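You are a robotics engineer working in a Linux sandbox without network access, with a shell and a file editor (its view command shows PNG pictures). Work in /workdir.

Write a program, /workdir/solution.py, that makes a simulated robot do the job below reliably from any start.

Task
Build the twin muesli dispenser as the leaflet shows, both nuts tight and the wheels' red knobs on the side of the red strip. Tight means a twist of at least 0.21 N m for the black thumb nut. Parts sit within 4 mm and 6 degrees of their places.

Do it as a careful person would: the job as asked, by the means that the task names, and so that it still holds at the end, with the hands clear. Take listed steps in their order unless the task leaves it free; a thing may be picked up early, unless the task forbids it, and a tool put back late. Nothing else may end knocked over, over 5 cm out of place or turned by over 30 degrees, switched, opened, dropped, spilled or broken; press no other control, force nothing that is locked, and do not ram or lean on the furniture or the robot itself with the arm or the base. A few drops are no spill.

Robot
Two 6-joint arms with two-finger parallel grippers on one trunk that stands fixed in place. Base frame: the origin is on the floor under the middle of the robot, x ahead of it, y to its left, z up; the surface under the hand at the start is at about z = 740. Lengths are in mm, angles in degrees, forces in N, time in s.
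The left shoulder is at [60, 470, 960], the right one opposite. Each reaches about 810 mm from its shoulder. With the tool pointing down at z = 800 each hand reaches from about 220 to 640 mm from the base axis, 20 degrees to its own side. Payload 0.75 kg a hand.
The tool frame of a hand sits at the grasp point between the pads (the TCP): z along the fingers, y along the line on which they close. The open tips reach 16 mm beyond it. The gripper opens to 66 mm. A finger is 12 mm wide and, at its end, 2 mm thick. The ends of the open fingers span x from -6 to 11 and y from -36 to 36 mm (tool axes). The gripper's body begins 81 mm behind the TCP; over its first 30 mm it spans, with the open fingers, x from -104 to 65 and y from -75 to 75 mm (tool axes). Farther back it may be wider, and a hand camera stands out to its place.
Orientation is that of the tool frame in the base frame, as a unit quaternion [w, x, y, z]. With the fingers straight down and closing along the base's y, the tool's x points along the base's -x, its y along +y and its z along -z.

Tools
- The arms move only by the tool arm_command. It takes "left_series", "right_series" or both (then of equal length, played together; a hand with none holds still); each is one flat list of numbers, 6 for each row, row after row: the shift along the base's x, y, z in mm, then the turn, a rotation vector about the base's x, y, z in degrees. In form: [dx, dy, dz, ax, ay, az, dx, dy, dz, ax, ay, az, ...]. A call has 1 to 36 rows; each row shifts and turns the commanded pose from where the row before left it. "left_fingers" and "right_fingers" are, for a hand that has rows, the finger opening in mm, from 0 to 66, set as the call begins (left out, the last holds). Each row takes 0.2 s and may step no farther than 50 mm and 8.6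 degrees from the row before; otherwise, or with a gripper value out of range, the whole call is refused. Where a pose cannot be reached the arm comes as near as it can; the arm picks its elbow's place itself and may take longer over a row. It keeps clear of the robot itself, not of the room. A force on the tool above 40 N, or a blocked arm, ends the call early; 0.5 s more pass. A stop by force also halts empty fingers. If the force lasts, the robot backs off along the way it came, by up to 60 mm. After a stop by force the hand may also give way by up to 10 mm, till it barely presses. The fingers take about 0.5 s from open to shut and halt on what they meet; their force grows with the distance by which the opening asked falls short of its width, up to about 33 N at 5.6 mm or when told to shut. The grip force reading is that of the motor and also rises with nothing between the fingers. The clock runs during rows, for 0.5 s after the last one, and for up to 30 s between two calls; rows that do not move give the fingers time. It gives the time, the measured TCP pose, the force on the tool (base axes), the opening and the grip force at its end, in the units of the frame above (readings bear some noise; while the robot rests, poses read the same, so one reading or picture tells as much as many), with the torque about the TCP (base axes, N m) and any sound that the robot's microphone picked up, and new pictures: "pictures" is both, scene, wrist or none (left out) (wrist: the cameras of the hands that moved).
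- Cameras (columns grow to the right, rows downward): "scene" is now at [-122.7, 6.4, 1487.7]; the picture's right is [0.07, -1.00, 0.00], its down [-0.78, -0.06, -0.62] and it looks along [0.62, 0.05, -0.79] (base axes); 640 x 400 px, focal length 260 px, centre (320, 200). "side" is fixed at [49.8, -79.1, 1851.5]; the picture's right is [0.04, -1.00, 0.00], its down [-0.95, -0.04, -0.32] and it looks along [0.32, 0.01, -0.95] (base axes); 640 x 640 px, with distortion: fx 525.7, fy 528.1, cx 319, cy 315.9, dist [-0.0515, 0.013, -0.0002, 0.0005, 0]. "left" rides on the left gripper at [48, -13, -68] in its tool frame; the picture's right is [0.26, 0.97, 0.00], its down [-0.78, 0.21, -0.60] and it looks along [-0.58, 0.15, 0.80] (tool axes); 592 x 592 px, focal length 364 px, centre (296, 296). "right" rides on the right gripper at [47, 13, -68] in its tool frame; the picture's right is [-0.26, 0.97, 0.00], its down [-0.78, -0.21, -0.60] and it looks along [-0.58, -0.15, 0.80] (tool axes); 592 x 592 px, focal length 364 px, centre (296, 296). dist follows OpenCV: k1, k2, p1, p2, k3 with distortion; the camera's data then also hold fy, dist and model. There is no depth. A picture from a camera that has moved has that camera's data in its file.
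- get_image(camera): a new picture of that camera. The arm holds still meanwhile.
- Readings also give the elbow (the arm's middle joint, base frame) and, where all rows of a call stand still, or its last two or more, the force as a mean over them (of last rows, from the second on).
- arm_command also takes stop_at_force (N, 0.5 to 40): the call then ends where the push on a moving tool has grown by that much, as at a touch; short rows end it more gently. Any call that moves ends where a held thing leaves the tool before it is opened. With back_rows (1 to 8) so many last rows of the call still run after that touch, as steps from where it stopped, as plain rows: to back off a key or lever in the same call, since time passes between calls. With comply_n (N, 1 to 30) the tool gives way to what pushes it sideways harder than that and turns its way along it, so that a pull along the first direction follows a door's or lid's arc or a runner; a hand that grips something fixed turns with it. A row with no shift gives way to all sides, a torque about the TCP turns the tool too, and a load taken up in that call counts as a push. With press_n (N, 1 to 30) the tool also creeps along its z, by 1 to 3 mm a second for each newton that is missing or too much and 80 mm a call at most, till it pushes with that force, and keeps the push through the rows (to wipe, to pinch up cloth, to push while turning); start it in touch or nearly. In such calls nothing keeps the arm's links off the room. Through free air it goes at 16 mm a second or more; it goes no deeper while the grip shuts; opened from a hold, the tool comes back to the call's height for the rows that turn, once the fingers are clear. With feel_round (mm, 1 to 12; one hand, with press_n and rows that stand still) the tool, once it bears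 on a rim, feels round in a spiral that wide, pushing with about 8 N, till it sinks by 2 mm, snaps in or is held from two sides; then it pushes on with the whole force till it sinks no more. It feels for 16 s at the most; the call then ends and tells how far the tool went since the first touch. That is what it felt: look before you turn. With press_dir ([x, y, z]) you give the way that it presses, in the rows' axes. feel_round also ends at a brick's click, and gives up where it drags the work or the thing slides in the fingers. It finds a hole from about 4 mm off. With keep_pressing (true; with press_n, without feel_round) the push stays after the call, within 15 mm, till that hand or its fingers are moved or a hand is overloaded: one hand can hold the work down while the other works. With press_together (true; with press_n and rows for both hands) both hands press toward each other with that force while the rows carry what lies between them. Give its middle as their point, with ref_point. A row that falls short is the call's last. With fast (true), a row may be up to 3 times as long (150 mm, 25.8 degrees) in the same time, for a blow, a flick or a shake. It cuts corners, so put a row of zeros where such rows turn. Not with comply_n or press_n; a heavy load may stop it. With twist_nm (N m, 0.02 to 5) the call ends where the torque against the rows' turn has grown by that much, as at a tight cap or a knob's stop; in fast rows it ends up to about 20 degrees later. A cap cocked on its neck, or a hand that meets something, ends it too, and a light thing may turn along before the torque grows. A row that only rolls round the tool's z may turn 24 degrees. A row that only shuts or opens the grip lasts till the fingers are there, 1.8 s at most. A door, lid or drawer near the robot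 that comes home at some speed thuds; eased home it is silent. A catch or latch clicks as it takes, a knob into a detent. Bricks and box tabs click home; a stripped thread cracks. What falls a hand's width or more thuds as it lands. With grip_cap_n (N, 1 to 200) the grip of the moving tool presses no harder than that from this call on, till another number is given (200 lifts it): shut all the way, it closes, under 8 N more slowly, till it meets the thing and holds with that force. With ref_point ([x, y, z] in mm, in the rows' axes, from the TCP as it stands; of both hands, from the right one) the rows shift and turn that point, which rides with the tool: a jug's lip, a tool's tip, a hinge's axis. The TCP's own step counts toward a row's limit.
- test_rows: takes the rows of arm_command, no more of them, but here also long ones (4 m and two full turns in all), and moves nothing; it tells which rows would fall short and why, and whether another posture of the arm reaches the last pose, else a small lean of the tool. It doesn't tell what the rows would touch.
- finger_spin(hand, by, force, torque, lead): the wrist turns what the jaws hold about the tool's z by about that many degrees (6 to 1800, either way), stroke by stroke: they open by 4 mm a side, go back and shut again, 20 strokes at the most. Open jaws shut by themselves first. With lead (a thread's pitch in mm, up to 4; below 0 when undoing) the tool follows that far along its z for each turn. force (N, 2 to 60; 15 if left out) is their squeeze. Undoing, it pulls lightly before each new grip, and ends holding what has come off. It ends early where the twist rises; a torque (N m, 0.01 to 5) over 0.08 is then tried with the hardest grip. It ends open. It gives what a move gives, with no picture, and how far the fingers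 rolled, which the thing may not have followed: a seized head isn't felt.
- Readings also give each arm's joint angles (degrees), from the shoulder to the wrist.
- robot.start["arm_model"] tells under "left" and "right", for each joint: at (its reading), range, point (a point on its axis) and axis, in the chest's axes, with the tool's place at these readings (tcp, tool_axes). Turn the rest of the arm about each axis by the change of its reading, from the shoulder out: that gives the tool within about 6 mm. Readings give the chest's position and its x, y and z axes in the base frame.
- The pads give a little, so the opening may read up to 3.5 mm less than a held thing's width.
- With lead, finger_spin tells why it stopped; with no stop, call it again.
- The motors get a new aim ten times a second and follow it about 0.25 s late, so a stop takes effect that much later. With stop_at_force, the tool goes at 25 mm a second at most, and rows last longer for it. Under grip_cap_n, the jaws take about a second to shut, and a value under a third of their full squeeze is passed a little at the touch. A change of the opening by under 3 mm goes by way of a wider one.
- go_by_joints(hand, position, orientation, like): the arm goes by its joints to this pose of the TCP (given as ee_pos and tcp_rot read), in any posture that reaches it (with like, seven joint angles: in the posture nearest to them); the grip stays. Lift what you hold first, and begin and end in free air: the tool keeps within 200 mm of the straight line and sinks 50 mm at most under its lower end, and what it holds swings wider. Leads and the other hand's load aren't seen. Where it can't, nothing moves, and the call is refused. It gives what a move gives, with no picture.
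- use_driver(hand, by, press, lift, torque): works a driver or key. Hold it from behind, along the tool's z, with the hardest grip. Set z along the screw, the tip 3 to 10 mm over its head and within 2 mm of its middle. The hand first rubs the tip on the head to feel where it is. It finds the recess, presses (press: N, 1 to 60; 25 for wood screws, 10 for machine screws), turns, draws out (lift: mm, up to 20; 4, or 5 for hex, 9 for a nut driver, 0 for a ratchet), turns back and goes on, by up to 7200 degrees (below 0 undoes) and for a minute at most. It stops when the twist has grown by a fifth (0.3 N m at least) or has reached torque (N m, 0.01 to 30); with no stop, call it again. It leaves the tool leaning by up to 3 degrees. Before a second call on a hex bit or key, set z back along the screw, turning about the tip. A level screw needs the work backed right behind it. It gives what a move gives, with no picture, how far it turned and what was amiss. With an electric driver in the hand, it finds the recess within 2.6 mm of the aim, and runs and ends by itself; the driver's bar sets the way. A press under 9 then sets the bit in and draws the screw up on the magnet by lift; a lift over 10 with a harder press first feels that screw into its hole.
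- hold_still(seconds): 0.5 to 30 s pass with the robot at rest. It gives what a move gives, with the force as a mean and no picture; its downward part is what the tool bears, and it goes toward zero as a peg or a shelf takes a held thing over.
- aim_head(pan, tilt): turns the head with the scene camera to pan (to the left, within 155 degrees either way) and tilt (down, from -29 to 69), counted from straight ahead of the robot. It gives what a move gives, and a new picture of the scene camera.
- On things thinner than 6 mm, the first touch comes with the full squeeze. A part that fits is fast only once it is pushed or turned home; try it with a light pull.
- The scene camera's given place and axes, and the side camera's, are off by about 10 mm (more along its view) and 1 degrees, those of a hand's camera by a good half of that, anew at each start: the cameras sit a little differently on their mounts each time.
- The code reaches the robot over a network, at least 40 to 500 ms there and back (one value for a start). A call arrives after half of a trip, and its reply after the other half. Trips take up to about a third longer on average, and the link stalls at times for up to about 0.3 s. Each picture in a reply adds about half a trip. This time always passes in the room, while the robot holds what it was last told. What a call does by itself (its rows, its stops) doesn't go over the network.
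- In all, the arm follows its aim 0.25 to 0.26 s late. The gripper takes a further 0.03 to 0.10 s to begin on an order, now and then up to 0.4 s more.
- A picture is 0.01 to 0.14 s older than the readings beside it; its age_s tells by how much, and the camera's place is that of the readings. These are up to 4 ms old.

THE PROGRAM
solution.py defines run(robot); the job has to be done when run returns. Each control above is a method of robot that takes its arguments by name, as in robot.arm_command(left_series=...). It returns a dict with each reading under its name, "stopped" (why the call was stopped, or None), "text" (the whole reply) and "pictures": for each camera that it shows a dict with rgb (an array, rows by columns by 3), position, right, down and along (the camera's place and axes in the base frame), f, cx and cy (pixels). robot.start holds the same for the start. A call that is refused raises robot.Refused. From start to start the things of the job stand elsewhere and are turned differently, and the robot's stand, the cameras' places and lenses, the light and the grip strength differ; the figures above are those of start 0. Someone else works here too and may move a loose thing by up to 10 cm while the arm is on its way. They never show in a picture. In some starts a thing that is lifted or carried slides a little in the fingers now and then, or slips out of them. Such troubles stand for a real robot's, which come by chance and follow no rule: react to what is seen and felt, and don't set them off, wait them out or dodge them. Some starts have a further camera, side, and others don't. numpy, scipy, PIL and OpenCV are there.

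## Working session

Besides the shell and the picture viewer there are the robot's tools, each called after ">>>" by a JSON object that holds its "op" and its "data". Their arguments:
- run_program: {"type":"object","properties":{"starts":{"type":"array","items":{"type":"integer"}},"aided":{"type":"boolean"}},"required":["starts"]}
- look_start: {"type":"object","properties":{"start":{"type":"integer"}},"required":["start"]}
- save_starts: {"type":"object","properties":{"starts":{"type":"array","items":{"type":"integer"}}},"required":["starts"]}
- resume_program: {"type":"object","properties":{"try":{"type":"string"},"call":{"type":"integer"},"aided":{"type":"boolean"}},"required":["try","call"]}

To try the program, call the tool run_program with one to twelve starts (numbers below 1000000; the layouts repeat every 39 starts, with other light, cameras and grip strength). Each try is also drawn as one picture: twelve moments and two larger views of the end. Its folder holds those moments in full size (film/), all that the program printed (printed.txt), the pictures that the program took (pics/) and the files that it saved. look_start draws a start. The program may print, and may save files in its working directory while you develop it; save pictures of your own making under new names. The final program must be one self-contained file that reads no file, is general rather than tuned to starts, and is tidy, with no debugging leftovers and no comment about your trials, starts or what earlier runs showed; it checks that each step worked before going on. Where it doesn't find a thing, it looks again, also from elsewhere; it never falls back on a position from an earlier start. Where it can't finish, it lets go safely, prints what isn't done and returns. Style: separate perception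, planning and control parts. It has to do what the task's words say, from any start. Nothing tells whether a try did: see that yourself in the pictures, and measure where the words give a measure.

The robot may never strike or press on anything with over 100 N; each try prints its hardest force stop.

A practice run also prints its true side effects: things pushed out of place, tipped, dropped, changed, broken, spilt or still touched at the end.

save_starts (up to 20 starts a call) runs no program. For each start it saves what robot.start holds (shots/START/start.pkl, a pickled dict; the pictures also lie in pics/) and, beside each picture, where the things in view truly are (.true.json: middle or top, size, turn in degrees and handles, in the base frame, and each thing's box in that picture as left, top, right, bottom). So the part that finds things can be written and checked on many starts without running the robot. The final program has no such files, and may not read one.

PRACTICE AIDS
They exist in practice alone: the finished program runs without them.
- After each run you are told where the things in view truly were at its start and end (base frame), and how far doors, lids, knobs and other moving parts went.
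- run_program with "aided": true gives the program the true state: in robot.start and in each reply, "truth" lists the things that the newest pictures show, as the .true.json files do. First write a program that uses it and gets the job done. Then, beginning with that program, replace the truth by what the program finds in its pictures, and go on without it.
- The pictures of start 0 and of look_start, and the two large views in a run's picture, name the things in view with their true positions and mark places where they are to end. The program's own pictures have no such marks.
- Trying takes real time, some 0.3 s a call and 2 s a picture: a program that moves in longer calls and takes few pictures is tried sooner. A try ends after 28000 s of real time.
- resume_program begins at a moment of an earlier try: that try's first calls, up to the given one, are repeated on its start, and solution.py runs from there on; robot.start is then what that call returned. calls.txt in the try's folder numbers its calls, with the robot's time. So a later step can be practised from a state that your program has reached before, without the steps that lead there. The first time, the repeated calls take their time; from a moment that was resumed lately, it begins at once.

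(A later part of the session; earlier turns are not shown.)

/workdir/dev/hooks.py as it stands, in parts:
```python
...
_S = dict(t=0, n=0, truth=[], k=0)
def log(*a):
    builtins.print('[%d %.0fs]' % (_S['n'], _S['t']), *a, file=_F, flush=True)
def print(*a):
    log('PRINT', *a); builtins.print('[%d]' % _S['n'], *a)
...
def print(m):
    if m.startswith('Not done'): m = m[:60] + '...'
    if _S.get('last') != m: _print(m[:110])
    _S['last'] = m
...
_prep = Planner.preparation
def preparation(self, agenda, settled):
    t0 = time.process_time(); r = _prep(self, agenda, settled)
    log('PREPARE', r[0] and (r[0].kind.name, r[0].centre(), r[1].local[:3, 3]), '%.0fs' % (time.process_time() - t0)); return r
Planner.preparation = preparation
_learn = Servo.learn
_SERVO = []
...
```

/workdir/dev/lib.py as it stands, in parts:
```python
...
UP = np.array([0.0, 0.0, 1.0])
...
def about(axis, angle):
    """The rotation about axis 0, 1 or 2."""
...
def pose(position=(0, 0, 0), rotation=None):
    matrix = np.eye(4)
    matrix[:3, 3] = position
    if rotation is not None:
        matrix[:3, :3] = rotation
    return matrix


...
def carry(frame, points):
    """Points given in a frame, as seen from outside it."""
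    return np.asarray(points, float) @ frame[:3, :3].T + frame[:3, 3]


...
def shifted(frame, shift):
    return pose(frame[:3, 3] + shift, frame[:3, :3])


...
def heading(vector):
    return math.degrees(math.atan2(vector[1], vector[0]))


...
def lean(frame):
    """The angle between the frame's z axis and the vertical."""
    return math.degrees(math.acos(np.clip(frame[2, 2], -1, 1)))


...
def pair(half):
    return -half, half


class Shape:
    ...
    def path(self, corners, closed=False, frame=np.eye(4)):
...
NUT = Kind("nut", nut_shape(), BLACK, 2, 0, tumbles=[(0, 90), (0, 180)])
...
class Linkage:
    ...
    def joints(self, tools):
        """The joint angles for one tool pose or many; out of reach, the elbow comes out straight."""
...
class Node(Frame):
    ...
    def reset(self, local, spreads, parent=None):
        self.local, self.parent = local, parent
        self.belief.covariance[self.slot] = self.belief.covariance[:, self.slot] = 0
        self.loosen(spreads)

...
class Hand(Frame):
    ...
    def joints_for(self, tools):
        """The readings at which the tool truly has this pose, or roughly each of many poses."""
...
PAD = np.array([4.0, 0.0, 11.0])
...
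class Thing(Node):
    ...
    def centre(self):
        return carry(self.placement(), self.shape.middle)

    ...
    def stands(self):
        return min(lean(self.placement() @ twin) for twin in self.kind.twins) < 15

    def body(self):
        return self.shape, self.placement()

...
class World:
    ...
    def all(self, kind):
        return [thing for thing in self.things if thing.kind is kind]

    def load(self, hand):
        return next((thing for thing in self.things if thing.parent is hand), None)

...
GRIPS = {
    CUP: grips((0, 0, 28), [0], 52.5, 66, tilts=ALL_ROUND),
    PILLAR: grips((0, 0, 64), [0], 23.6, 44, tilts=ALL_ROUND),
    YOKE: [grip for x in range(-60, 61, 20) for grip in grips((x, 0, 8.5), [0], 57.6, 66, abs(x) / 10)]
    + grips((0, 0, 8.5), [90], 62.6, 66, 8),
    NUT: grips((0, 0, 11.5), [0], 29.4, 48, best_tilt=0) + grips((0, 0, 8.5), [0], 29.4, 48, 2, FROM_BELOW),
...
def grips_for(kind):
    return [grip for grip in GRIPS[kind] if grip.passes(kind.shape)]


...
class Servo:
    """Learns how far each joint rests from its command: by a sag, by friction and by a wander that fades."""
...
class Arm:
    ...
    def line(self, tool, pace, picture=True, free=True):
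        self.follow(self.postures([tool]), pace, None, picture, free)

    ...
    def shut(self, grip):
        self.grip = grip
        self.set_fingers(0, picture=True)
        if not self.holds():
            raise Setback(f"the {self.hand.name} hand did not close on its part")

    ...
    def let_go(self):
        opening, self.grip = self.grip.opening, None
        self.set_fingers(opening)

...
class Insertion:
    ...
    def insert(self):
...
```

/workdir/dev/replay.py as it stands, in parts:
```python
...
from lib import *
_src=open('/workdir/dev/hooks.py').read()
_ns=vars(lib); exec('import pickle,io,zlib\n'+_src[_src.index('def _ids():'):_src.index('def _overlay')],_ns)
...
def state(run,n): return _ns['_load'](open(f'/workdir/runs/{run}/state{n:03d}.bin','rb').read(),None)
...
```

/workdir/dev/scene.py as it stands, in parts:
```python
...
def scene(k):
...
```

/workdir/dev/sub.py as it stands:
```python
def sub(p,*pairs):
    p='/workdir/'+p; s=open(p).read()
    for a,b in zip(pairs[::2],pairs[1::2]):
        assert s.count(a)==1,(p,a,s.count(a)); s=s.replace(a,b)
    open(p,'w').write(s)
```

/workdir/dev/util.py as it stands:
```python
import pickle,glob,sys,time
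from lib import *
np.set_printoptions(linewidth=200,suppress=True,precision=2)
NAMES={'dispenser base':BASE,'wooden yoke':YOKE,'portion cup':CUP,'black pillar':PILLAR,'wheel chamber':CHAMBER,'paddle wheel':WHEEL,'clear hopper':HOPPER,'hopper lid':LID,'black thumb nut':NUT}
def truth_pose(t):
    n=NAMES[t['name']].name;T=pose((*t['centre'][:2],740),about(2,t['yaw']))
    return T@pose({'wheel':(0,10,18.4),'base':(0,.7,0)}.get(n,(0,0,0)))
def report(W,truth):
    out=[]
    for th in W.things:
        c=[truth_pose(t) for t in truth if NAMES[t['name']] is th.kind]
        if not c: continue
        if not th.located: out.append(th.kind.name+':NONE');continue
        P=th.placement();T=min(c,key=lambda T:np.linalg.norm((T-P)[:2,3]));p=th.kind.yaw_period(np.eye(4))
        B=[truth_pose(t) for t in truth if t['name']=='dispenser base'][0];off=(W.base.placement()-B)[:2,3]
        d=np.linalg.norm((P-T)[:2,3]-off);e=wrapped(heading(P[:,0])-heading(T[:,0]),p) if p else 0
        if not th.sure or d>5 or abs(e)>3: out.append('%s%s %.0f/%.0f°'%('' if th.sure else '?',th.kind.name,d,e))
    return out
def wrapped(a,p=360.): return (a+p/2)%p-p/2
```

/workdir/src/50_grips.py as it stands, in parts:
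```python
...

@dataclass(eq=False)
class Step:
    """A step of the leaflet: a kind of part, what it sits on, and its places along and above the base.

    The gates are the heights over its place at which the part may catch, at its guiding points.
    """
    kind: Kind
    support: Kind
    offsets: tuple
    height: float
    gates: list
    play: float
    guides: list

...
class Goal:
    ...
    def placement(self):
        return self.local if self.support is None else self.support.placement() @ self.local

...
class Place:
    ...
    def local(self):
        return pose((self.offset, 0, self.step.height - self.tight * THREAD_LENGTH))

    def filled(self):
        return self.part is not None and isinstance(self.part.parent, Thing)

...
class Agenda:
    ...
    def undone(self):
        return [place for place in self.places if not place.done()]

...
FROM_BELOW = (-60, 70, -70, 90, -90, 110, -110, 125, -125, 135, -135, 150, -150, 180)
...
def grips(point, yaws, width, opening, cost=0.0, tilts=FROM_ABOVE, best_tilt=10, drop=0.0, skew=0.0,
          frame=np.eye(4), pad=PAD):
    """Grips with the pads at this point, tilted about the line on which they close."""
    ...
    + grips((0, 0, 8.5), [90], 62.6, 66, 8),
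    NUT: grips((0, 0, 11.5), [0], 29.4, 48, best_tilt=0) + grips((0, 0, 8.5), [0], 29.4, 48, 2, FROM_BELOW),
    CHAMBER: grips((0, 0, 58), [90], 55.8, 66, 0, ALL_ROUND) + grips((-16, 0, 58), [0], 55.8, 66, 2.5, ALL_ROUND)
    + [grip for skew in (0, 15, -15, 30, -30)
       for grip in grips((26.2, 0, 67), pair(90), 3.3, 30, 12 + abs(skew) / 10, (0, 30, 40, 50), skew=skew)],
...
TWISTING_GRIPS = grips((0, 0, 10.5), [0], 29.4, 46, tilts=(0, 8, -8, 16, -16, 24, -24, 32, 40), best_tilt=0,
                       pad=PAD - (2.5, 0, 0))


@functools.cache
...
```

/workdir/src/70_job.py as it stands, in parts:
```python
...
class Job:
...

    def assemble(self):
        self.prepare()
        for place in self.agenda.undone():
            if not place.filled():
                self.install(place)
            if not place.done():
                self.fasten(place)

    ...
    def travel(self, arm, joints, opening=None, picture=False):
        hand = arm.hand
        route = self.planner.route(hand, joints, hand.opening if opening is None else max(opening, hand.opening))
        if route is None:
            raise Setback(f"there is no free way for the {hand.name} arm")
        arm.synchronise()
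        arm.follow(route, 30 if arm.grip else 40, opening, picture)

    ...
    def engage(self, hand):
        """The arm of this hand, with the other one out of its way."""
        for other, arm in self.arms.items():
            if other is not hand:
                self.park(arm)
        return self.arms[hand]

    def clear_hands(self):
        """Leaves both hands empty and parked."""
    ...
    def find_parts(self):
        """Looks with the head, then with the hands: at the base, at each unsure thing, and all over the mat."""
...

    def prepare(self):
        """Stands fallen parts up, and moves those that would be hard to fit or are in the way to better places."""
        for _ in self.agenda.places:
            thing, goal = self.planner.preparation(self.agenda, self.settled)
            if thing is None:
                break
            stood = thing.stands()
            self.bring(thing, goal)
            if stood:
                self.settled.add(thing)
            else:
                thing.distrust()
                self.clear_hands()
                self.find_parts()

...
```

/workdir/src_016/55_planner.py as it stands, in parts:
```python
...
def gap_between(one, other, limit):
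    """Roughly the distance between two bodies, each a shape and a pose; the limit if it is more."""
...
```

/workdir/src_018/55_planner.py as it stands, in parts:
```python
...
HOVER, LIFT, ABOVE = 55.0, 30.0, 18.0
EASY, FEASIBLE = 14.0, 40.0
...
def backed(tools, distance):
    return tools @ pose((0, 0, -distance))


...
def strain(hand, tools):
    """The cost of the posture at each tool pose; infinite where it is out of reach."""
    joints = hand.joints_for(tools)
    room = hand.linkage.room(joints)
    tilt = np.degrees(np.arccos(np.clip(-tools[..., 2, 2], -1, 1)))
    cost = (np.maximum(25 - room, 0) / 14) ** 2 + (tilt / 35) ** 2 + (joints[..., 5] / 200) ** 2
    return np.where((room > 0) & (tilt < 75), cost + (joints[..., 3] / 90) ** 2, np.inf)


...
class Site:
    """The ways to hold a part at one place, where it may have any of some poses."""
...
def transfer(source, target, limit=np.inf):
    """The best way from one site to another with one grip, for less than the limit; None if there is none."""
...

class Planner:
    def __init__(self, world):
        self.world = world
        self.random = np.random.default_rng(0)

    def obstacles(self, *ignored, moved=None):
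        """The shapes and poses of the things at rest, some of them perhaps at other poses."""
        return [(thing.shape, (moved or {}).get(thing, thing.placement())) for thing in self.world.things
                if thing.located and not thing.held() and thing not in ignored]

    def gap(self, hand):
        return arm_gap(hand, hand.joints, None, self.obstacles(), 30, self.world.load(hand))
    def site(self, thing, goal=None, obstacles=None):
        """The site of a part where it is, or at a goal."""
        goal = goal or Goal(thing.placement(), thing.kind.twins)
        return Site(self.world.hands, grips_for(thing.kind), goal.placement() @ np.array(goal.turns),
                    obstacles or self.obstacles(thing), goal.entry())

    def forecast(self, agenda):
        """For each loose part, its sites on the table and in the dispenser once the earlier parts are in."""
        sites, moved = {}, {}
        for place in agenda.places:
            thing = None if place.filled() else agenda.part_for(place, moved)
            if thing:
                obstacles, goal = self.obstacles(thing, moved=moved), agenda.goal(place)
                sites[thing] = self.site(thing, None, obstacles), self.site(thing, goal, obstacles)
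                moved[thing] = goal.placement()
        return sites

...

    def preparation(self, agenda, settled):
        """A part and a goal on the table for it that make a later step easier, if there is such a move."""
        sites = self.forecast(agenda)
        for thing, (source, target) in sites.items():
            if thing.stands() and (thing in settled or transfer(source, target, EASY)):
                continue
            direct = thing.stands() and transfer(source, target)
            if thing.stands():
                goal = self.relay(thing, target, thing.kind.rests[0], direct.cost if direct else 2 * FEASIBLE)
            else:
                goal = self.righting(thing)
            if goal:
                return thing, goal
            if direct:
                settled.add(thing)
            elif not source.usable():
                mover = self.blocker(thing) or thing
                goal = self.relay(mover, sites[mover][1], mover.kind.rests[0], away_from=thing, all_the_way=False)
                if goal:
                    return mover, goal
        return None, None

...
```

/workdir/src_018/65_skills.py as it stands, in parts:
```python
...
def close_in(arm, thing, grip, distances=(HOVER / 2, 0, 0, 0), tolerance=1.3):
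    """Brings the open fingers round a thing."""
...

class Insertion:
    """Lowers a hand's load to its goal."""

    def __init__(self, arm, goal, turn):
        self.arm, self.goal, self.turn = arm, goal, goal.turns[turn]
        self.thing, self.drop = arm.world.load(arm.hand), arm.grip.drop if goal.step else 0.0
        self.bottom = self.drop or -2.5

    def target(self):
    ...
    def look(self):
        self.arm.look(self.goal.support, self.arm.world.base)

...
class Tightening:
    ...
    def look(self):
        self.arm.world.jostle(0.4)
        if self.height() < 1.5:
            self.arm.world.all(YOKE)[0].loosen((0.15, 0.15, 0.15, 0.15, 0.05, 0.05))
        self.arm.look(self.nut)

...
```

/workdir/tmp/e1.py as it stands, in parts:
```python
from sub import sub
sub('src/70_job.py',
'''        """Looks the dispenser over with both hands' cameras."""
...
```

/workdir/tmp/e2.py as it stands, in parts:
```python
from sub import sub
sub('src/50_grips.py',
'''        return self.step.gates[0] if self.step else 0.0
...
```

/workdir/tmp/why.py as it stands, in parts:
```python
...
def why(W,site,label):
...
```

```bash
cd /workdir/dev; export OMP_NUM_THREADS=1; cat > ../tmp/e3.py <<'E'
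from sub import sub
sub('src/50_grips.py',
'''    NUT: grips((0, 0, 11.5), [0], 29.4, 48, best_tilt=0) + grips((0, 0, 8.5), [0], 29.4, 48, 2, FROM_BELOW),
''','''    NUT: grips((0, 0, 11.5), [0], 29.4, 48, best_tilt=0) + grips((0, 0, 8.5), [0], 29.4, 48, 2, FROM_BELOW)
    + grips((0, 0, 13.5), [0], 29.4, 48, 16, (45, 50, 53, 56), pad=PAD + 3 * UP),
''',
'''                       pad=PAD - (2.5, 0, 0))
''','''                       pad=PAD - (2.5, 0, 0))
ROD_GRIPS = {x: grips((x, 0, 65), range(0, 360, 20), 7.8, 40) for x in pair(135)}
''')
sub('src/55_planner.py',
'''    cost = (np.maximum(25 - room, 0) / 14) ** 2 + (tilt / 35) ** 2 + (joints[..., 5] / 200) ** 2
    return np.where((room > 0) & (tilt < 75), cost + (joints[..., 3] / 90) ** 2, np.inf)
''','''    cost = (np.maximum(25 - room, 0) / 14) ** 2 + (np.maximum(13 - room, 0) / 3.5) ** 2
    cost += (tilt / 35) ** 2 + (joints[..., 3] / 90) ** 2 + (joints[..., 5] / 200) ** 2
    return np.where((room > 0) & (tilt < 75), cost, np.inf)
''',
'''class Planner:
    def __init__(self, world):
        self.world = world
''','''@dataclass
class Haul:
    """A hand, its grip on one of the base's rods, the shift of that rod and the pose that the base will take."""
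    hand: Hand
    grip: Grip
    shift: np.ndarray
    end: np.ndarray


class Planner:
    def __init__(self, world):
        self.world, self.home = world, None
''',
'''    def forecast(self, agenda):''','''    def remoteness(self, base):
        """With the base at this pose, how far from the nearer shoulder the hardest hopper or wheel is fitted."""
        places = carry(base, list(itertools.product(pair(50), (0, -46), [0])))
        return max(min(np.linalg.norm((place - hand.linkage.shoulder)[:2]) for hand in self.world.hands)
                   for place in places)

    def haul(self):
        """The best way to drag a remote base nearer, within 4 cm of where it first stood; None if there is none."""
        base, hands, best = self.world.base, self.world.hands, None
        start, others, least = base.placement(), self.obstacles(base), self.remoteness(base.placement()) - 5
        self.home = start[:3, 3].copy() if self.home is None else self.home
        if least < 670:
            return None
        for x, angle, length in itertools.product(ROD_GRIPS, range(0, 360, 15), (25, 40, 55, 70)):
            shift, (rod, pivot) = length * about(2, angle)[:, 0], carry(start, [(x, 0, 0), (-x, 0, 0)])
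            end = pose(rod + shift, about(2, heading(x * (rod + shift - pivot)))) @ pose((-x, 0, 0))
            cost = max(self.remoteness(end), 660) + length / 10
            if (cost < least and np.linalg.norm(end[:3, 3] - self.home) < 40
                    and all(gap_between((base.shape, end), other, 10) >= 10 for other in others)):
                plan = transfer(Site(hands, ROD_GRIPS[x], start[None], others + [base.body()]),
                                Site(hands, ROD_GRIPS[x], shifted(start, shift)[None], others), FEASIBLE)
                if plan:
                    best, least = Haul(plan.hand, plan.grip, shift, end), cost
        return best

    def forecast(self, agenda):''',
'''    def preparation(self, agenda, settled):
        """A part and a goal on the table for it that make a later step easier, if there is such a move."""
''','''    def preparation(self, agenda, settled, easy=EASY):
        """A part and a goal on the table for it that make a later step easier, if that step is not easy yet."""
''',
'''transfer(source, target, EASY)''','''transfer(source, target, easy)''')
sub('src/65_skills.py',
'''class Insertion:''','''def drag(arm, base, haul):
    """Slides the base over the mat by one of its rods. Afterwards it has to be found anew."""
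    close_in(arm, base, haul.grip, tolerance=2.0)
    arm.shut(haul.grip)
    base.sure = False
    arm.line(shifted(arm.hand.placement(), haul.shift), 4, picture=False, free=False)
    base.reset(haul.end, np.zeros(6))
    arm.let_go()
    arm.line(backed(arm.hand.placement(), HOVER), 10, picture=False)


class Insertion:''')
sub('src/70_job.py',
'''    def assemble(self):
        self.prepare()
''','''    def assemble(self):
        self.fetch_base()
        self.prepare()
''',
'''    def prepare(self):
        """Stands fallen parts up, and moves those that would be hard to fit or are in the way to better places."""
        for _ in self.agenda.places:
            thing, goal = self.planner.preparation(self.agenda, self.settled)
''','''    def fetch_base(self):
        """Drags the bare base a little nearer if the arms could hardly work where it stands."""
        base = self.world.base
        for _ in range(2):
            haul = None if any(place.filled() for place in self.agenda.places) else self.planner.haul()
            if haul is None:
                break
            arm, hover = self.engage(haul.hand), backed(base.placement() @ haul.grip.tool, HOVER)
            self.travel(arm, arm.hand.joints_for(hover), haul.grip.opening, picture=True)
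            arm.look(base)
            drag(arm, base, haul)
            self.clear_hands()
            self.find_parts()

    def prepare(self):
        """Stands fallen parts up, and moves those that would be hard to fit or are in the way to better places."""
        easy = EASY if self.setbacks[len(self.agenda.undone())] < 2 else EASY / 4
        for _ in self.agenda.places:
            thing, goal = self.planner.preparation(self.agenda, self.settled, easy)
''')
sub('dev/hooks.py','def preparation(self, agenda, settled):','def preparation(self, agenda, settled, *a):','_prep(self, agenda, settled)','_prep(self, agenda, settled, *a)',
'_learn = Servo.learn','''_haul = Planner.haul
def haul(self):
    r = _haul(self); B = self.world.base.placement()
    log('HAUL', B[:2, 3], '%.1f' % heading(B[:, 0]), 'remote %.0f' % self.remoteness(B), r and (r.hand.name, r.shift, r.end[:2, 3], round(heading(r.end[:, 0]), 1), round(self.remoteness(r.end))), [(t['centre'], t['yaw']) for t in _S['truth'] if 'base' in t['name']])
    if r: _S.update(thing=self.world.base, grip=r.grip, goal=None)
    return r
Planner.haul = haul
_learn = Servo.learn''')
E
PYTHONPATH=.:$PYTHONPATH python ../tmp/e3.py; python build.py; cat t_mock.py; cat > ../tmp/hl.py <<'E'
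from scene import *
for k in range(29):
    W,P,A=scene(k); out=[]
    for _ in range(2):
        t0=time.time(); r=P.haul(); out.append('%.0f'%P.remoteness(W.base.placement()))
        if not r: break
        out.append(str((r.hand.name,r.shift.round(),r.end[:2,3].round(),round(heading(r.end[:,0])),round(P.remoteness(r.end)),round(180-lean(r.grip.tool)),round(time.time()-t0,1)))); W.base.local=r.end
    print(k,*out,end=' | ')
from replay import state
J=state('019_start56',14); W=J.world; n=max(W.all(NUT),key=lambda t:t.centre()[0]); s=J.planner.site(n); p=transfer(s,s); print(p and (p.cost/2,p.hand.name,180-lean(p.grip.tool)))
th,g=J.planner.preparation(J.agenda,J.settled); print(th.kind.name,th.centre(),g.local[:3,3])
E
PYTHONPATH=.:$PYTHONPATH python ../tmp/hl.py
```

```text
# Logic test: ideal robot, belief = truth. usage: t_mock.py [drop=kind:rest] N...
import json,os
from util import *
import lib
Servo.FRICTION=Servo.FRICTION*0;Servo.LOADED_FRICTION=Servo.FRICTION
LF={12:(655,50,0),0:(647,-23,-3),1:(669,-55,7),10:(694,-26,8),11:(711,138,5),13:(686,-84,7),14:(746,-33,0),18:(752,49,-8),21:(611,62,7),24:(642,24,8),25:(676,161,3),27:(717,-6,-2),5:(695,-5,1)}
def truth_of(k):
    truth={}
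    for f in glob.glob(f'/workdir/shots/{k}/pics/*.true.json'):
        j=json.load(open(f));j=j['things'] if isinstance(j,dict) else j
        for t in j: truth[(t['name'],*t['centre'])]=t
    return list(truth.values())
class Fake:
    class Refused(Exception): pass
    def __init__(s,k,drop):
        s.k=k;s.start=pickle.load(open(f'/workdir/shots/{k}/start.pkl','rb'));s.r={a:b for a,b in s.start.items() if a!='pictures'};s.cmd={};s.rows=0;s.calls=0;s.drop=drop;s.fallen={};s.rng=np.random.default_rng(k)
    def reply(s,name,stopped=None):
        arm=[a for a in s.job.arms.values() if a.hand.name==name][0];L=arm.linkage;q=L.joints(s.cmd[name]);q=q+Servo.SAG*L.loads(q);T=L.tool(q)
        assert L.room(q)>-9,('limit',q)
        s.r[name+'_ee_pos']=T[:3,3];s.r[name+'_tcp_rot']=np.roll(Rotation.from_matrix(T[:3,:3]).as_quat(),1);s.r['stopped']=stopped;s.calls+=1
        return dict(s.r)
    def go_by_joints(s,hand,position,orientation,like):
        s.cmd[hand]=pose(position,Rotation.from_quat(np.roll(orientation,-1)).as_matrix());return s.reply(hand)
    def aim_head(s,pan,tilt): return dict(s.r,pictures={'scene':None})
    def arm_command(s,pictures,twist_nm=None,**kw):
        name='left' if 'left_series' in kw else 'right';arm=[a for a in s.job.arms.values() if a.hand.name==name][0]
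        rows=np.reshape(kw[name+'_series'],(-1,6));assert len(rows)<=36 and np.linalg.norm(rows[:,:3],axis=1).max()<=50 and np.linalg.norm(rows[:,3:],axis=1).max()<=8.6,rows
        if name not in s.cmd: s.cmd[name]=arm.command
        s.rows+=len(rows)+3
        for r in rows: s.cmd[name]=nudged(s.cmd[name],r)
        o=kw.get(name+'_fingers')
        if o is not None: s.r[name+'_opening']=o if o else arm.grip.width-0.5;s.r[name+'_ft_torque']=[0,0,0]
        if s.r[name+'_opening']<30 and arm.grip and not s.job.world.load(arm.hand):
            nut=min(s.job.world.all(NUT),key=lambda n:np.linalg.norm(n.centre()-s.cmd[name][:3,3]))
            if nut.parent and nut.local[2,3]<NUT_SEAT+0.01: s.r[name+'_ft_torque']=[0,0,0.5]
        load=s.job.world.load(arm.hand)
        if s.drop and load and load.kind.name==s.drop[0] and len(rows)>9:
            rest=load.kind.rests[int(s.drop[1])];s.drop=None;s.r[name+'_opening']=0.1
            spots=s.job.planner.free_spots(load);spots=spots[np.argsort(np.linalg.norm(spots-s.home[load][:3,3],axis=1))[:12]]
            g=list(s.job.planner.stops(load,spots,rest));s.fallen[load]=g[s.rng.integers(len(g))].local
            return s.reply(name,'the held thing left the tool')
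        return s.reply(name)
def main(k,drop):
    R=Fake(k,drop);job=R.job=Job(R);W=job.world;out=[];t0=time.time()
    def glimpse(self,picture):
        self.mat=np.array([(x,y,740.) for x in (245,935) for y in (-590,600)])
        if not self.base.located:
            for t in truth_of(k):
                th=[x for x in W.all(NAMES[t['name']]) if not x.located][0];th.local=truth_pose(t);th.located=th.sure=True
            lf=W.all(LEAFLET)[0];x,y,a=LF.get(k,(max([640]+[t.local[0,3]+65 for t in W.things if t.located and abs(t.local[1,3])<230]),0,0));lf.local=pose((x,y,740),about(2,a));lf.located=lf.sure=True
            for th in W.things:
                if not th.located: th.local=pose((600,520*(1 if W.all(th.kind)[0].local[1,3]<0 else -1),740))@th.kind.rests[0];th.located=th.sure=True;out.append('made:'+th.kind.name)
            R.home={t:t.local for t in W.things}
        for th,T in R.fallen.items(): th.reset(T,np.zeros(6));th.located=th.sure=True;th.lost=False
        R.fallen={}
        for th in W.things:
            if th.located: th.sure=True;th.lost=False
    World.glimpse=glimpse
    World.look=lambda self,hand,picture,focus=():{t for t in self.things if t.located}
    Node.loosen=lambda *a:None
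    def confirm(self,thing,goal):
        w=min((goal.placement()@t for t in goal.turns),key=lambda w:np.abs(w-thing.placement())[:3,:3].sum());thing.reset(inverse(thing.parent.placement())@w if thing.parent else w,np.zeros(6),thing.parent)
        if not goal.step: out.append('R'+thing.kind.name[:3]+('' if thing.stands() else '%.0f'%lean(w)))
    Job.confirm=confirm
    lib.print=lambda m:out.append('\n     '+m[:150]) if '\n     '+m[:150] not in out else None
    def tighten(self):
        out.append('s%.0f/%d'%(180-lean(self.stroke.grip.tool),self.stroke.angle));TG(self)
    Tightening.run=tighten
    job.run()
    print('%2d'%k,'calls',R.calls,'sim %.0f'%(R.rows*.2),'cpu %.0f'%(time.time()-t0),' '.join(out),flush=True)
TG=Tightening.run
if __name__=='__main__':
    drop=None
    for a in sys.argv[1:]:
        if a.startswith('drop='): drop=a[5:].split(':')
        else: main(int(a),drop)
0 579 | 1 619 | 2 576 | 3 618 | 4 584 | 5 637 | 6 627 | 7 605 | 8 629 | 9 617 | 10 659 | 11 722 ('right', array([-70.,   0.,   0.]), array([527.,  47.]), 77, 678, 20, 0.5) 678 | 12 628 | 13 646 | 14 671 | 15 622 | 16 603 | 17 611 | 18 591 | 19 610 | 20 606 | 21 518 | 22 578 | 23 572 | 24 626 | 25 580 | 26 619 | 27 612 | 28 567 | None
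wheel [609.83 201.88 758.65] [465.   300.   758.69]
```

```bash
cd /workdir/dev; export OMP_NUM_THREADS=1; cat > ../tmp/why3.py <<'E'
import sys; sys.path.insert(0,'/workdir/tmp')
from why import *
J=state('019_start56',14); W=J.world
n=max(W.all(NUT),key=lambda t:t.centre()[0]); why(W,J.planner.site(n),'nut 56'); print([h.errors[:15].round(1) for h in W.hands])
print(len(GRIPS[NUT]),len(grips_for(NUT)))
S=pickle.load(open('/workdir/shots/0/start.pkl','rb')); print([(j['range']) for j in S['arm_model']['right']['joints']] if 'joints' in S['arm_model']['right'] else S['arm_model']['right'])
E
PYTHONPATH=.:$PYTHONPATH python ../tmp/why3.py
```

```text
== nut 56 [639.1    1.25 740.01]
  -1.3 left 30 33 tilt 53 room -1.3 (st 0 j 1) hj 8.5 gaps [ 2.1 12.  12.  12. ] q [-42.  70.  43.  32.  17. -39.]
  -1.7 left 29 32 tilt 50 room -1.7 (st 0 j 1) hj 8.5 gaps [ 7.6 12.  12.  12. ] q [-39.  71.  40.  -4.  19.   4.]
  -1.8 left 30 31 tilt 53 room -1.8 (st 0 j 1) hj 8.5 gaps [ 7.2 10.7  9.5 12. ] q [-36.  71.  42. -38.  19.  44.]
  -2.0 right 31 5 tilt 56 room -2.0 (st 0 j 1) hj 8.4 gaps [10.1 11.9 12.  12. ] q [ 36.  71.  44.  50.  18. -61.]
  -2.4 left 31 33 tilt 56 room -0.6 (st 0 j 1) hj 8.4 gaps [-0.4 11.8 12.  12. ] q [-42.  70.  46.  48.  13. -54.]
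  -2.6 left 31 31 tilt 56 room -1.0 (st 0 j 1) hj 8.4 gaps [-0.5  0.6 -0.6 12. ] q [-36.  70.  46. -52.  15.  59.]
[array([ 0. ,  0.3, -0.4,  0.8,  0.2, -0.1,  0. , -0. , -0. ,  0. , -0.4,  0. ,  0.4, -0.5, -0.8]), array([ 0.3,  0. ,  0.1, -0.2, -2.1,  4.7,  0. , -0. , -0. , -0. ,  0.1,  0. , -0.2,  0.2, -0. ])]
32 32
{'at': [20.28, 0.18, 0.0, 87.45, 0.08, 93.18, 20.16], 'range': [[-175.0, 175.0], [-104.0, 70.0], [0.0, 0.0], [2.0, 178.0], [-175.0, 175.0], [-105.0, 126.0], [-175.0, 175.0]], 'point': [[60.0, -470.0, -48.0], [60.0, -470.0, 0.0], [60.0, -470.0, 0.0], [116.7, -449.0, 299.8], [304.2, -379.7, 308.1], [397.9, -345.1, 312.2], [396.5, -345.5, 207.5]], 'axis': [[0.0, 0.0, 1.0], [-0.3467, 0.938, 0.0], [0.0, 0.0, 0.0], [-0.3467, 0.938, 0.0], [0.9372, 0.3464, 0.0414], [-0.3467, 0.938, 0.0013], [-0.0137, -0.0037, -0.9999]], 'slides': [False, False, False, False, False, False, False], 'tcp': [395.2, -345.8, 112.5], 'tool_axes': [[-0.9999, -0.0015, 0.0129], [-0.0015, 1.0, -0.0036], [-0.0129, -0.0037, -0.9999]]}
```

```bash
cd /workdir; ls; ls src dev; wc -l src/*.py; cat dev/mk.sh; cat dev/t_mock.py
```

```text
dev
ex
pics
runs
shots
solution.py
src
src_009
src_014
src_016
src_017
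src_018
start0
tmp
dev:
build.py
bundle.py
calib.py
errm.py
fing.py
fing2.py
force.py
fric.py
hooks.py
keys.py
lib.py
mk.sh
mk_leaf.py
parts_param.py
replay.py
resume.sh
scene.py
sub.py
t_col.py
t_ekf.py
t_leaf.py
t_mock.py
t_moved.py
t_person.py
t_plan.py
t_scene.py
t_survey.py
t_wedge.py
t_why.py
t_world.py
util.py
x_servo.py

src:
00_head.py
10_geometry.py
20_shape.py
25_parts.py
27_kinds.py
30_edges.py
32_survey.py
35_linkage.py
40_belief.py
45_world.py
50_grips.py
55_planner.py
60_arm.py
65_skills.py
70_job.py
    23 src/00_head.py
   104 src/10_geometry.py
   154 src/20_shape.py
   169 src/25_parts.py
    41 src/27_kinds.py
   271 src/30_edges.py
   198 src/32_survey.py
    65 src/35_linkage.py
   185 src/40_belief.py
   279 src/45_world.py
   191 src/50_grips.py
   367 src/55_planner.py
   195 src/60_arm.py
   208 src/65_skills.py
   292 src/70_job.py
  2742 total
#!/bin/bash
# builds solution.py with development hooks (extra files given as arguments are appended)
cd /workdir && python dev/build.py && cat dev/lib.py dev/hooks.py "$@" > solution.py && python -c "import solution"
# Logic test: ideal robot, belief = truth. usage: t_mock.py [drop=kind:rest] N...
import json,os
from util import *
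import lib
Servo.FRICTION=Servo.FRICTION*0;Servo.LOADED_FRICTION=Servo.FRICTION
LF={12:(655,50,0),0:(647,-23,-3),1:(669,-55,7),10:(694,-26,8),11:(711,138,5),13:(686,-84,7),14:(746,-33,0),18:(752,49,-8),21:(611,62,7),24:(642,24,8),25:(676,161,3),27:(717,-6,-2),5:(695,-5,1)}
def truth_of(k):
    truth={}
    for f in glob.glob(f'/workdir/shots/{k}/pics/*.true.json'):
        j=json.load(open(f));j=j['things'] if isinstance(j,dict) else j
        for t in j: truth[(t['name'],*t['centre'])]=t
    return list(truth.values())
class Fake:
    class Refused(Exception): pass
    def __init__(s,k,drop):
        s.k=k;s.start=pickle.load(open(f'/workdir/shots/{k}/start.pkl','rb'));s.r={a:b for a,b in s.start.items() if a!='pictures'};s.cmd={};s.rows=0;s.calls=0;s.drop=drop;s.fallen={};s.rng=np.random.default_rng(k)
    def reply(s,name,stopped=None):
        arm=[a for a in s.job.arms.values() if a.hand.name==name][0];L=arm.linkage;q=L.joints(s.cmd[name]);q=q+Servo.SAG*L.loads(q);T=L.tool(q)
        assert L.room(q)>-9,('limit',q)
        s.r[name+'_ee_pos']=T[:3,3];s.r[name+'_tcp_rot']=np.roll(Rotation.from_matrix(T[:3,:3]).as_quat(),1);s.r['stopped']=stopped;s.calls+=1
        return dict(s.r)
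    def go_by_joints(s,hand,position,orientation,like):
        s.cmd[hand]=pose(position,Rotation.from_quat(np.roll(orientation,-1)).as_matrix());return s.reply(hand)
    def aim_head(s,pan,tilt): return dict(s.r,pictures={'scene':None})
    def arm_command(s,pictures,twist_nm=None,**kw):
        name='left' if 'left_series' in kw else 'right';arm=[a for a in s.job.arms.values() if a.hand.name==name][0]
        rows=np.reshape(kw[name+'_series'],(-1,6));assert len(rows)<=36 and np.linalg.norm(rows[:,:3],axis=1).max()<=50 and np.linalg.norm(rows[:,3:],axis=1).max()<=8.6,rows
        if name not in s.cmd: s.cmd[name]=arm.command
        s.rows+=len(rows)+3
        for r in rows: s.cmd[name]=nudged(s.cmd[name],r)
        o=kw.get(name+'_fingers')
        if o is not None: s.r[name+'_opening']=o if o else arm.grip.width-0.5;s.r[name+'_ft_torque']=[0,0,0]
        if s.r[name+'_opening']<30 and arm.grip and not s.job.world.load(arm.hand):
            nut=min(s.job.world.all(NUT),key=lambda n:np.linalg.norm(n.centre()-s.cmd[name][:3,3]))
            if nut.parent and nut.local[2,3]<NUT_SEAT+0.01: s.r[name+'_ft_torque']=[0,0,0.5]
        load=s.job.world.load(arm.hand)
        if s.drop and load and load.kind.name==s.drop[0] and len(rows)>9:
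            rest=load.kind.rests[int(s.drop[1])];s.drop=None;s.r[name+'_opening']=0.1
            spots=s.job.planner.free_spots(load);spots=spots[np.argsort(np.linalg.norm(spots-s.home[load][:3,3],axis=1))[:12]]
            g=list(s.job.planner.stops(load,spots,rest));s.fallen[load]=g[s.rng.integers(len(g))].local
            return s.reply(name,'the held thing left the tool')
        return s.reply(name)
def main(k,drop):
    R=Fake(k,drop);job=R.job=Job(R);W=job.world;out=[];t0=time.time()
    def glimpse(self,picture):
        self.mat=np.array([(x,y,740.) for x in (245,935) for y in (-590,600)])
        if not self.base.located:
            for t in truth_of(k):
                th=[x for x in W.all(NAMES[t['name']]) if not x.located][0];th.local=truth_pose(t);th.located=th.sure=True
            lf=W.all(LEAFLET)[0];x,y,a=LF.get(k,(max([640]+[t.local[0,3]+65 for t in W.things if t.located and abs(t.local[1,3])<230]),0,0));lf.local=pose((x,y,740),about(2,a));lf.located=lf.sure=True
            for th in W.things:
                if not th.located: th.local=pose((600,520*(1 if W.all(th.kind)[0].local[1,3]<0 else -1),740))@th.kind.rests[0];th.located=th.sure=True;out.append('made:'+th.kind.name)
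            R.home={t:t.local for t in W.things}
        for th,T in R.fallen.items(): th.reset(T,np.zeros(6));th.located=th.sure=True;th.lost=False
        R.fallen={}
        for th in W.things:
            if th.located: th.sure=True;th.lost=False
    World.glimpse=glimpse
    World.look=lambda self,hand,picture,focus=():{t for t in self.things if t.located}
    Node.loosen=lambda *a:None
    def confirm(self,thing,goal):
        w=min((goal.placement()@t for t in goal.turns),key=lambda w:np.abs(w-thing.placement())[:3,:3].sum());thing.reset(inverse(thing.parent.placement())@w if thing.parent else w,np.zeros(6),thing.parent)
        if not goal.step: out.append('R'+thing.kind.name[:3]+('' if thing.stands() else '%.0f'%lean(w)))
    Job.confirm=confirm
    lib.print=lambda m:out.append('\n     '+m[:150]) if '\n     '+m[:150] not in out else None
    def tighten(self):
        out.append('s%.0f/%d'%(180-lean(self.stroke.grip.tool),self.stroke.angle));TG(self)
    Tightening.run=tighten
    job.run()
    print('%2d'%k,'calls',R.calls,'sim %.0f'%(R.rows*.2),'cpu %.0f'%(time.time()-t0),' '.join(out),flush=True)
TG=Tightening.run
if __name__=='__main__':
    drop=None
    for a in sys.argv[1:]:
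        if a.startswith('drop='): drop=a[5:].split(':')
        else: main(int(a),drop)
```

```bash
cd /workdir; cat src/70_job.py
```

```text
# ---------------------------------------------------------------------------
# The job
# ---------------------------------------------------------------------------

PATIENCE = 8
SWEEP = [np.array([x, y, TABLE]) for x in (330, 490, 650) for y in range(-600, 601, 240)]


class Job:
    def __init__(self, robot):
        self.robot = robot
        self.world = World(robot.start)
        self.agenda, self.planner = Agenda(self.world), Planner(self.world)
        self.arms = {hand: Arm(robot, self.world, hand) for hand in self.world.hands}
        self.setbacks, self.settled = collections.Counter(), set()

    def run(self):
        while max(self.setbacks.values(), default=0) < PATIENCE:
            try:
                self.clear_hands()
                self.find_parts()
                self.assemble()
                self.review()
                break
            except Setback as setback:
                print(f"Setback: {setback}.")
                self.setbacks[len(self.agenda.undone())] += 1
        self.finish()

    def assemble(self):
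        self.fetch_base()
        self.prepare()
        for place in self.agenda.undone():
            if not place.filled():
                self.install(place)
            if not place.done():
                self.fasten(place)

    def review(self):
        """Looks the dispenser over with both hands' cameras, for the parts that no other one keeps in place."""
        parts, tried = [thing for kind in (CUP, HOPPER, LID) for thing in self.world.all(kind)], []
        for part in parts:
            part.misses = 0
        for hand in self.world.hands:
            self.inspect(self.world.base.centre() + 60 * UP, tried, [hand], parts)
        for part in parts:
            if part.misses > 1:
                part.lose()
                raise Setback(f"a {part.kind.name} has left its place")

    def finish(self):
        try:
            self.clear_hands()
        except Setback as setback:
            print(f"Setback: {setback}.")
        undone = self.agenda.undone()
        print("Not done: " + ", ".join(map(str, undone)) + "." if undone else "The dispenser is built.")

    # Moving about

    def travel(self, arm, joints, opening=None, picture=False):
        hand = arm.hand
        route = self.planner.route(hand, joints, hand.opening if opening is None else max(opening, hand.opening))
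        if route is None:
            raise Setback(f"there is no free way for the {hand.name} arm")
        arm.synchronise()
        arm.follow(route, 30 if arm.grip else 40, opening, picture)

    def withdraw(self, arm):
        """Gets a hand clear of things: with a load upwards, else backwards."""
        for _ in range(6):
            tool = (lifted if arm.grip else backed)(arm.hand.placement(), 25)
            clear = self.planner.gap(arm.hand) >= (3 if arm.grip else 11)
            if clear or arm.linkage.room(arm.hand.joints_for(tool)) < -7:
                break
            arm.line(tool, 8, picture=False)

    def park(self, arm):
        joints = arm.linkage.joints(pose(arm.linkage.shoulder * (0, 1.06, 0) + (330, 0, 1080), DOWN))
        if np.abs(joints - arm.hand.joints).max() > 4:
            self.travel(arm, joints, 66)

    def engage(self, hand):
        """The arm of this hand, with the other one out of its way."""
        for other, arm in self.arms.items():
            if other is not hand:
                self.park(arm)
        return self.arms[hand]

    def clear_hands(self):
        """Leaves both hands empty and parked."""
        for hand, arm in self.arms.items():
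            load = self.world.load(hand)
            if load and arm.holds():
                self.withdraw(arm)
                stop = self.planner.aside(hand, arm.grip)
                if stop is None:
                    raise Setback(f"there is no place to put the {load.kind.name} down")
                self.deliver(arm, *stop)
                load.distrust()
            elif load:
                load.lose()
            if arm.grip:
                arm.let_go()
            self.withdraw(arm)
        for arm in self.arms.values():
            self.park(arm)

    # Finding the parts

    def glimpse(self):
        try:
            reply = self.robot.aim_head(pan=0, tilt=48)
        except self.robot.Refused as refusal:
            raise Setback(f"the head does not turn ({refusal})") from None
        self.world.read(reply)
        self.world.glimpse(reply["pictures"]["scene"])

    def inspect(self, spot, tried, hands=None, focus=()):
        """Looks at a spot with a hand's camera, from a direction not yet tried. Gives the things seen."""
        options = [(*self.planner.viewpoint(hand, spot, tried), hand) for hand in hands or self.world.hands]
        _, joints, direction, hand = min(options, key=lambda option: option[0])
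        tried.append(UP if joints is None else direction)
        if joints is None:
            return set()
        arm = self.engage(hand)
        self.travel(arm, joints, 66, picture=True)
        return arm.look(*focus)

    def find_parts(self):
        """Looks with the head, then with the hands: at the base, at each unsure thing, and all over the mat."""
        world, tried = self.world, collections.defaultdict(list)
        self.search_places(40)
        if world.unsure():
            self.glimpse()
        if not world.base.located:
            raise Setback("the base is not in sight")
        world.jostle(2)
        for hand in world.hands:
            towards = unit((hand.linkage.shoulder - world.base.centre()) * (1, 1, 0))
            self.inspect(world.base.placement()[:3, 3] + 60 * towards, [], [hand])
        sweep = list(SWEEP)
        while missing := [thing for thing in world.unsure() if thing.kind is not LEAFLET]:
            leads = [thing for thing in missing if (thing.located or thing.lost) and len(tried[thing]) < 3]
            if leads:
                thing = min(leads, key=lambda thing: thing.centre()[1])
                self.inspect(np.r_[thing.centre()[:2], TABLE + 20], tried[thing])
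            elif sweep:
                sweep.sort(key=lambda spot: -np.linalg.norm(spot - missing[0].centre()))
                self.inspect(sweep.pop(), [])
            else:
                break
        for thing in missing:
            thing.distrust()
        self.search_places(np.inf)

    def search_places(self, reach):
        """Looks for parts in their places, if they were lost within this reach of them."""
        for place in self.agenda.places:
            if place.part and place.part.lost:
                away = self.agenda.goal(place).placement() - place.part.placement()
                if np.linalg.norm(away[:2, 3]) < reach:
                    self.search_place(place)

    def search_place(self, place):
        """Looks whether a lost part sits in its place after all, or lies askew there."""
        part, last, tried = place.part, place.part.placement(), []
        for doubt, support in (0, 0.5), (5, 0.65):
            part.reset(place.local(), np.minimum(place.step.spreads(), 20) + doubt, self.world.base)
            part.located = part.sure = True
            if part in self.inspect(part.centre(), tried, focus=[part]) and part.support > support:
                part.lost = False
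                self.confirm(part, self.agenda.goal(place))
                return
        part.reset(last, np.zeros(6))
        part.lose()

    # Fitting the parts

    def fetch_base(self):
        """Drags the bare base a little nearer if the arms could hardly work where it stands."""
        base = self.world.base
        for _ in range(2):
            haul = None if any(place.filled() for place in self.agenda.places) else self.planner.haul()
            if haul is None:
                break
            arm, hover = self.engage(haul.hand), backed(base.placement() @ haul.grip.tool, HOVER)
            self.travel(arm, arm.hand.joints_for(hover), haul.grip.opening, picture=True)
            arm.look(base)
            drag(arm, base, haul)
            self.clear_hands()
            self.find_parts()

    def prepare(self):
        """Stands fallen parts up, and moves those that would be hard to fit or are in the way to better places."""
        easy = EASY if self.setbacks[len(self.agenda.undone())] < 2 else EASY / 4
        for _ in self.agenda.places:
            thing, goal = self.planner.preparation(self.agenda, self.settled, easy)
            if thing is None:
                break
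            stood = thing.stands()
            self.bring(thing, goal)
            if stood:
                self.settled.add(thing)
            else:
                thing.distrust()
                self.clear_hands()
                self.find_parts()

    def install(self, place):
        thing, goal = self.agenda.part_for(place), self.agenda.goal(place)
        if thing is None:
            raise Setback(f"no loose {place.step.kind.name} is in sight")
        self.agenda.fill(place, thing)
        self.bring(thing, goal)

    def bring(self, thing, goal):
        arm, plan = self.approach(thing, goal)
        pick(arm, thing, plan.grip)
        self.withdraw(arm)
        self.deliver(arm, goal, plan.turn)

    def approach(self, thing, goal):
        """Goes to hover over a part, and plans anew if it is not where it was thought to be."""
        for _ in range(4):
            plan = transfer(self.planner.site(thing), self.planner.site(thing, goal))
            if plan is None:
                self.settled.clear()
                raise Setback(f"there is no way to take the {thing.kind.name} to its place")
            thing.relabel(thing.kind.twins[plan.twin])
            arm, tool = self.engage(plan.hand), thing.placement() @ plan.grip.tool
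            self.travel(arm, arm.hand.joints_for(backed(tool, HOVER)), plan.grip.opening, picture=True)
            if thing.kind is HOPPER and thing.stands():
                self.world.reorient(thing, arm.hand.camera, arm.picture)
            if thing not in arm.look(thing):
                thing.lose()
                raise Setback(f"the {thing.kind.name} is not where it was")
            change = step_between(tool, thing.placement() @ plan.grip.tool)
            if np.linalg.norm(change[:3]) < 8 and np.linalg.norm(change[3:]) < 6:
                return arm, plan
        raise Setback(f"the {thing.kind.name} does not stay in its place")

    def deliver(self, arm, goal, turn):
        """Carries the load to its goal, leaves it there and checks that it sits."""
        thing = self.world.load(arm.hand)
        for _ in range(2):
            slip = step_between(pose(PAD), thing.local @ arm.grip.tool @ pose(PAD))
            if np.abs(slip).max() > 5:
                arm.grip = replace(arm.grip, tool=inverse(thing.local))
                cost, turn = self.planner.best_turn(arm.hand, arm.grip, goal)
                if cost == np.inf:
                    raise Setback(f"the {thing.kind.name} has slid too far in the fingers")
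            insertion = Insertion(arm, goal, turn)
            tool = insertion.aim(goal.entry() + ABOVE)
            if np.abs(step_between(arm.hand.placement(), tool)).max() > 10:
                self.travel(arm, arm.hand.joints_for(tool), picture=True)
                insertion.look()
        seen = insertion.run()
        if not seen or not goal.reached_by(thing):
            thing.unsettle(with_base=True)
            if thing not in self.inspect(thing.centre(), [], focus=[thing]) and not seen:
                thing.lose()
                raise Setback(f"the {thing.kind.name} is not where it was put")
        self.confirm(thing, goal)

    def confirm(self, thing, goal):
        """Checks that a part sits at its goal; from then on, that helps to tell where it is."""
        if not goal.reached_by(thing):
            thing.attach(None)
            raise Setback(f"the {thing.kind.name} does not sit right")
        thing.settle(goal.nearest_to(thing), goal.spreads())

    def fasten(self, place):
        nut = place.part
        nut.reset(pose((place.offset, 0, nut.local[2, 3])), (0.2, 0.2, 1.0, 0.1, 0.1, 0), self.world.base)
        stroke = self.planner.stroke(nut)
        if stroke is None:
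            raise Setback("there is no way to turn the nut")
        arm, hover = self.engage(stroke.hand), backed(nut.placement() @ stroke.grip.tool, HOVER / 2)
        self.travel(arm, arm.hand.joints_for(hover), stroke.grip.opening, picture=True)
        if nut not in arm.look(nut):
            nut.lose()
            raise Setback("the nut is not on its rod")
        Tightening(arm, nut, stroke).run()
        place.tight = True
        self.withdraw(arm)
        self.world.jostle(2)
        arm.look(nut)


def run(robot):
    Job(robot).run()
```

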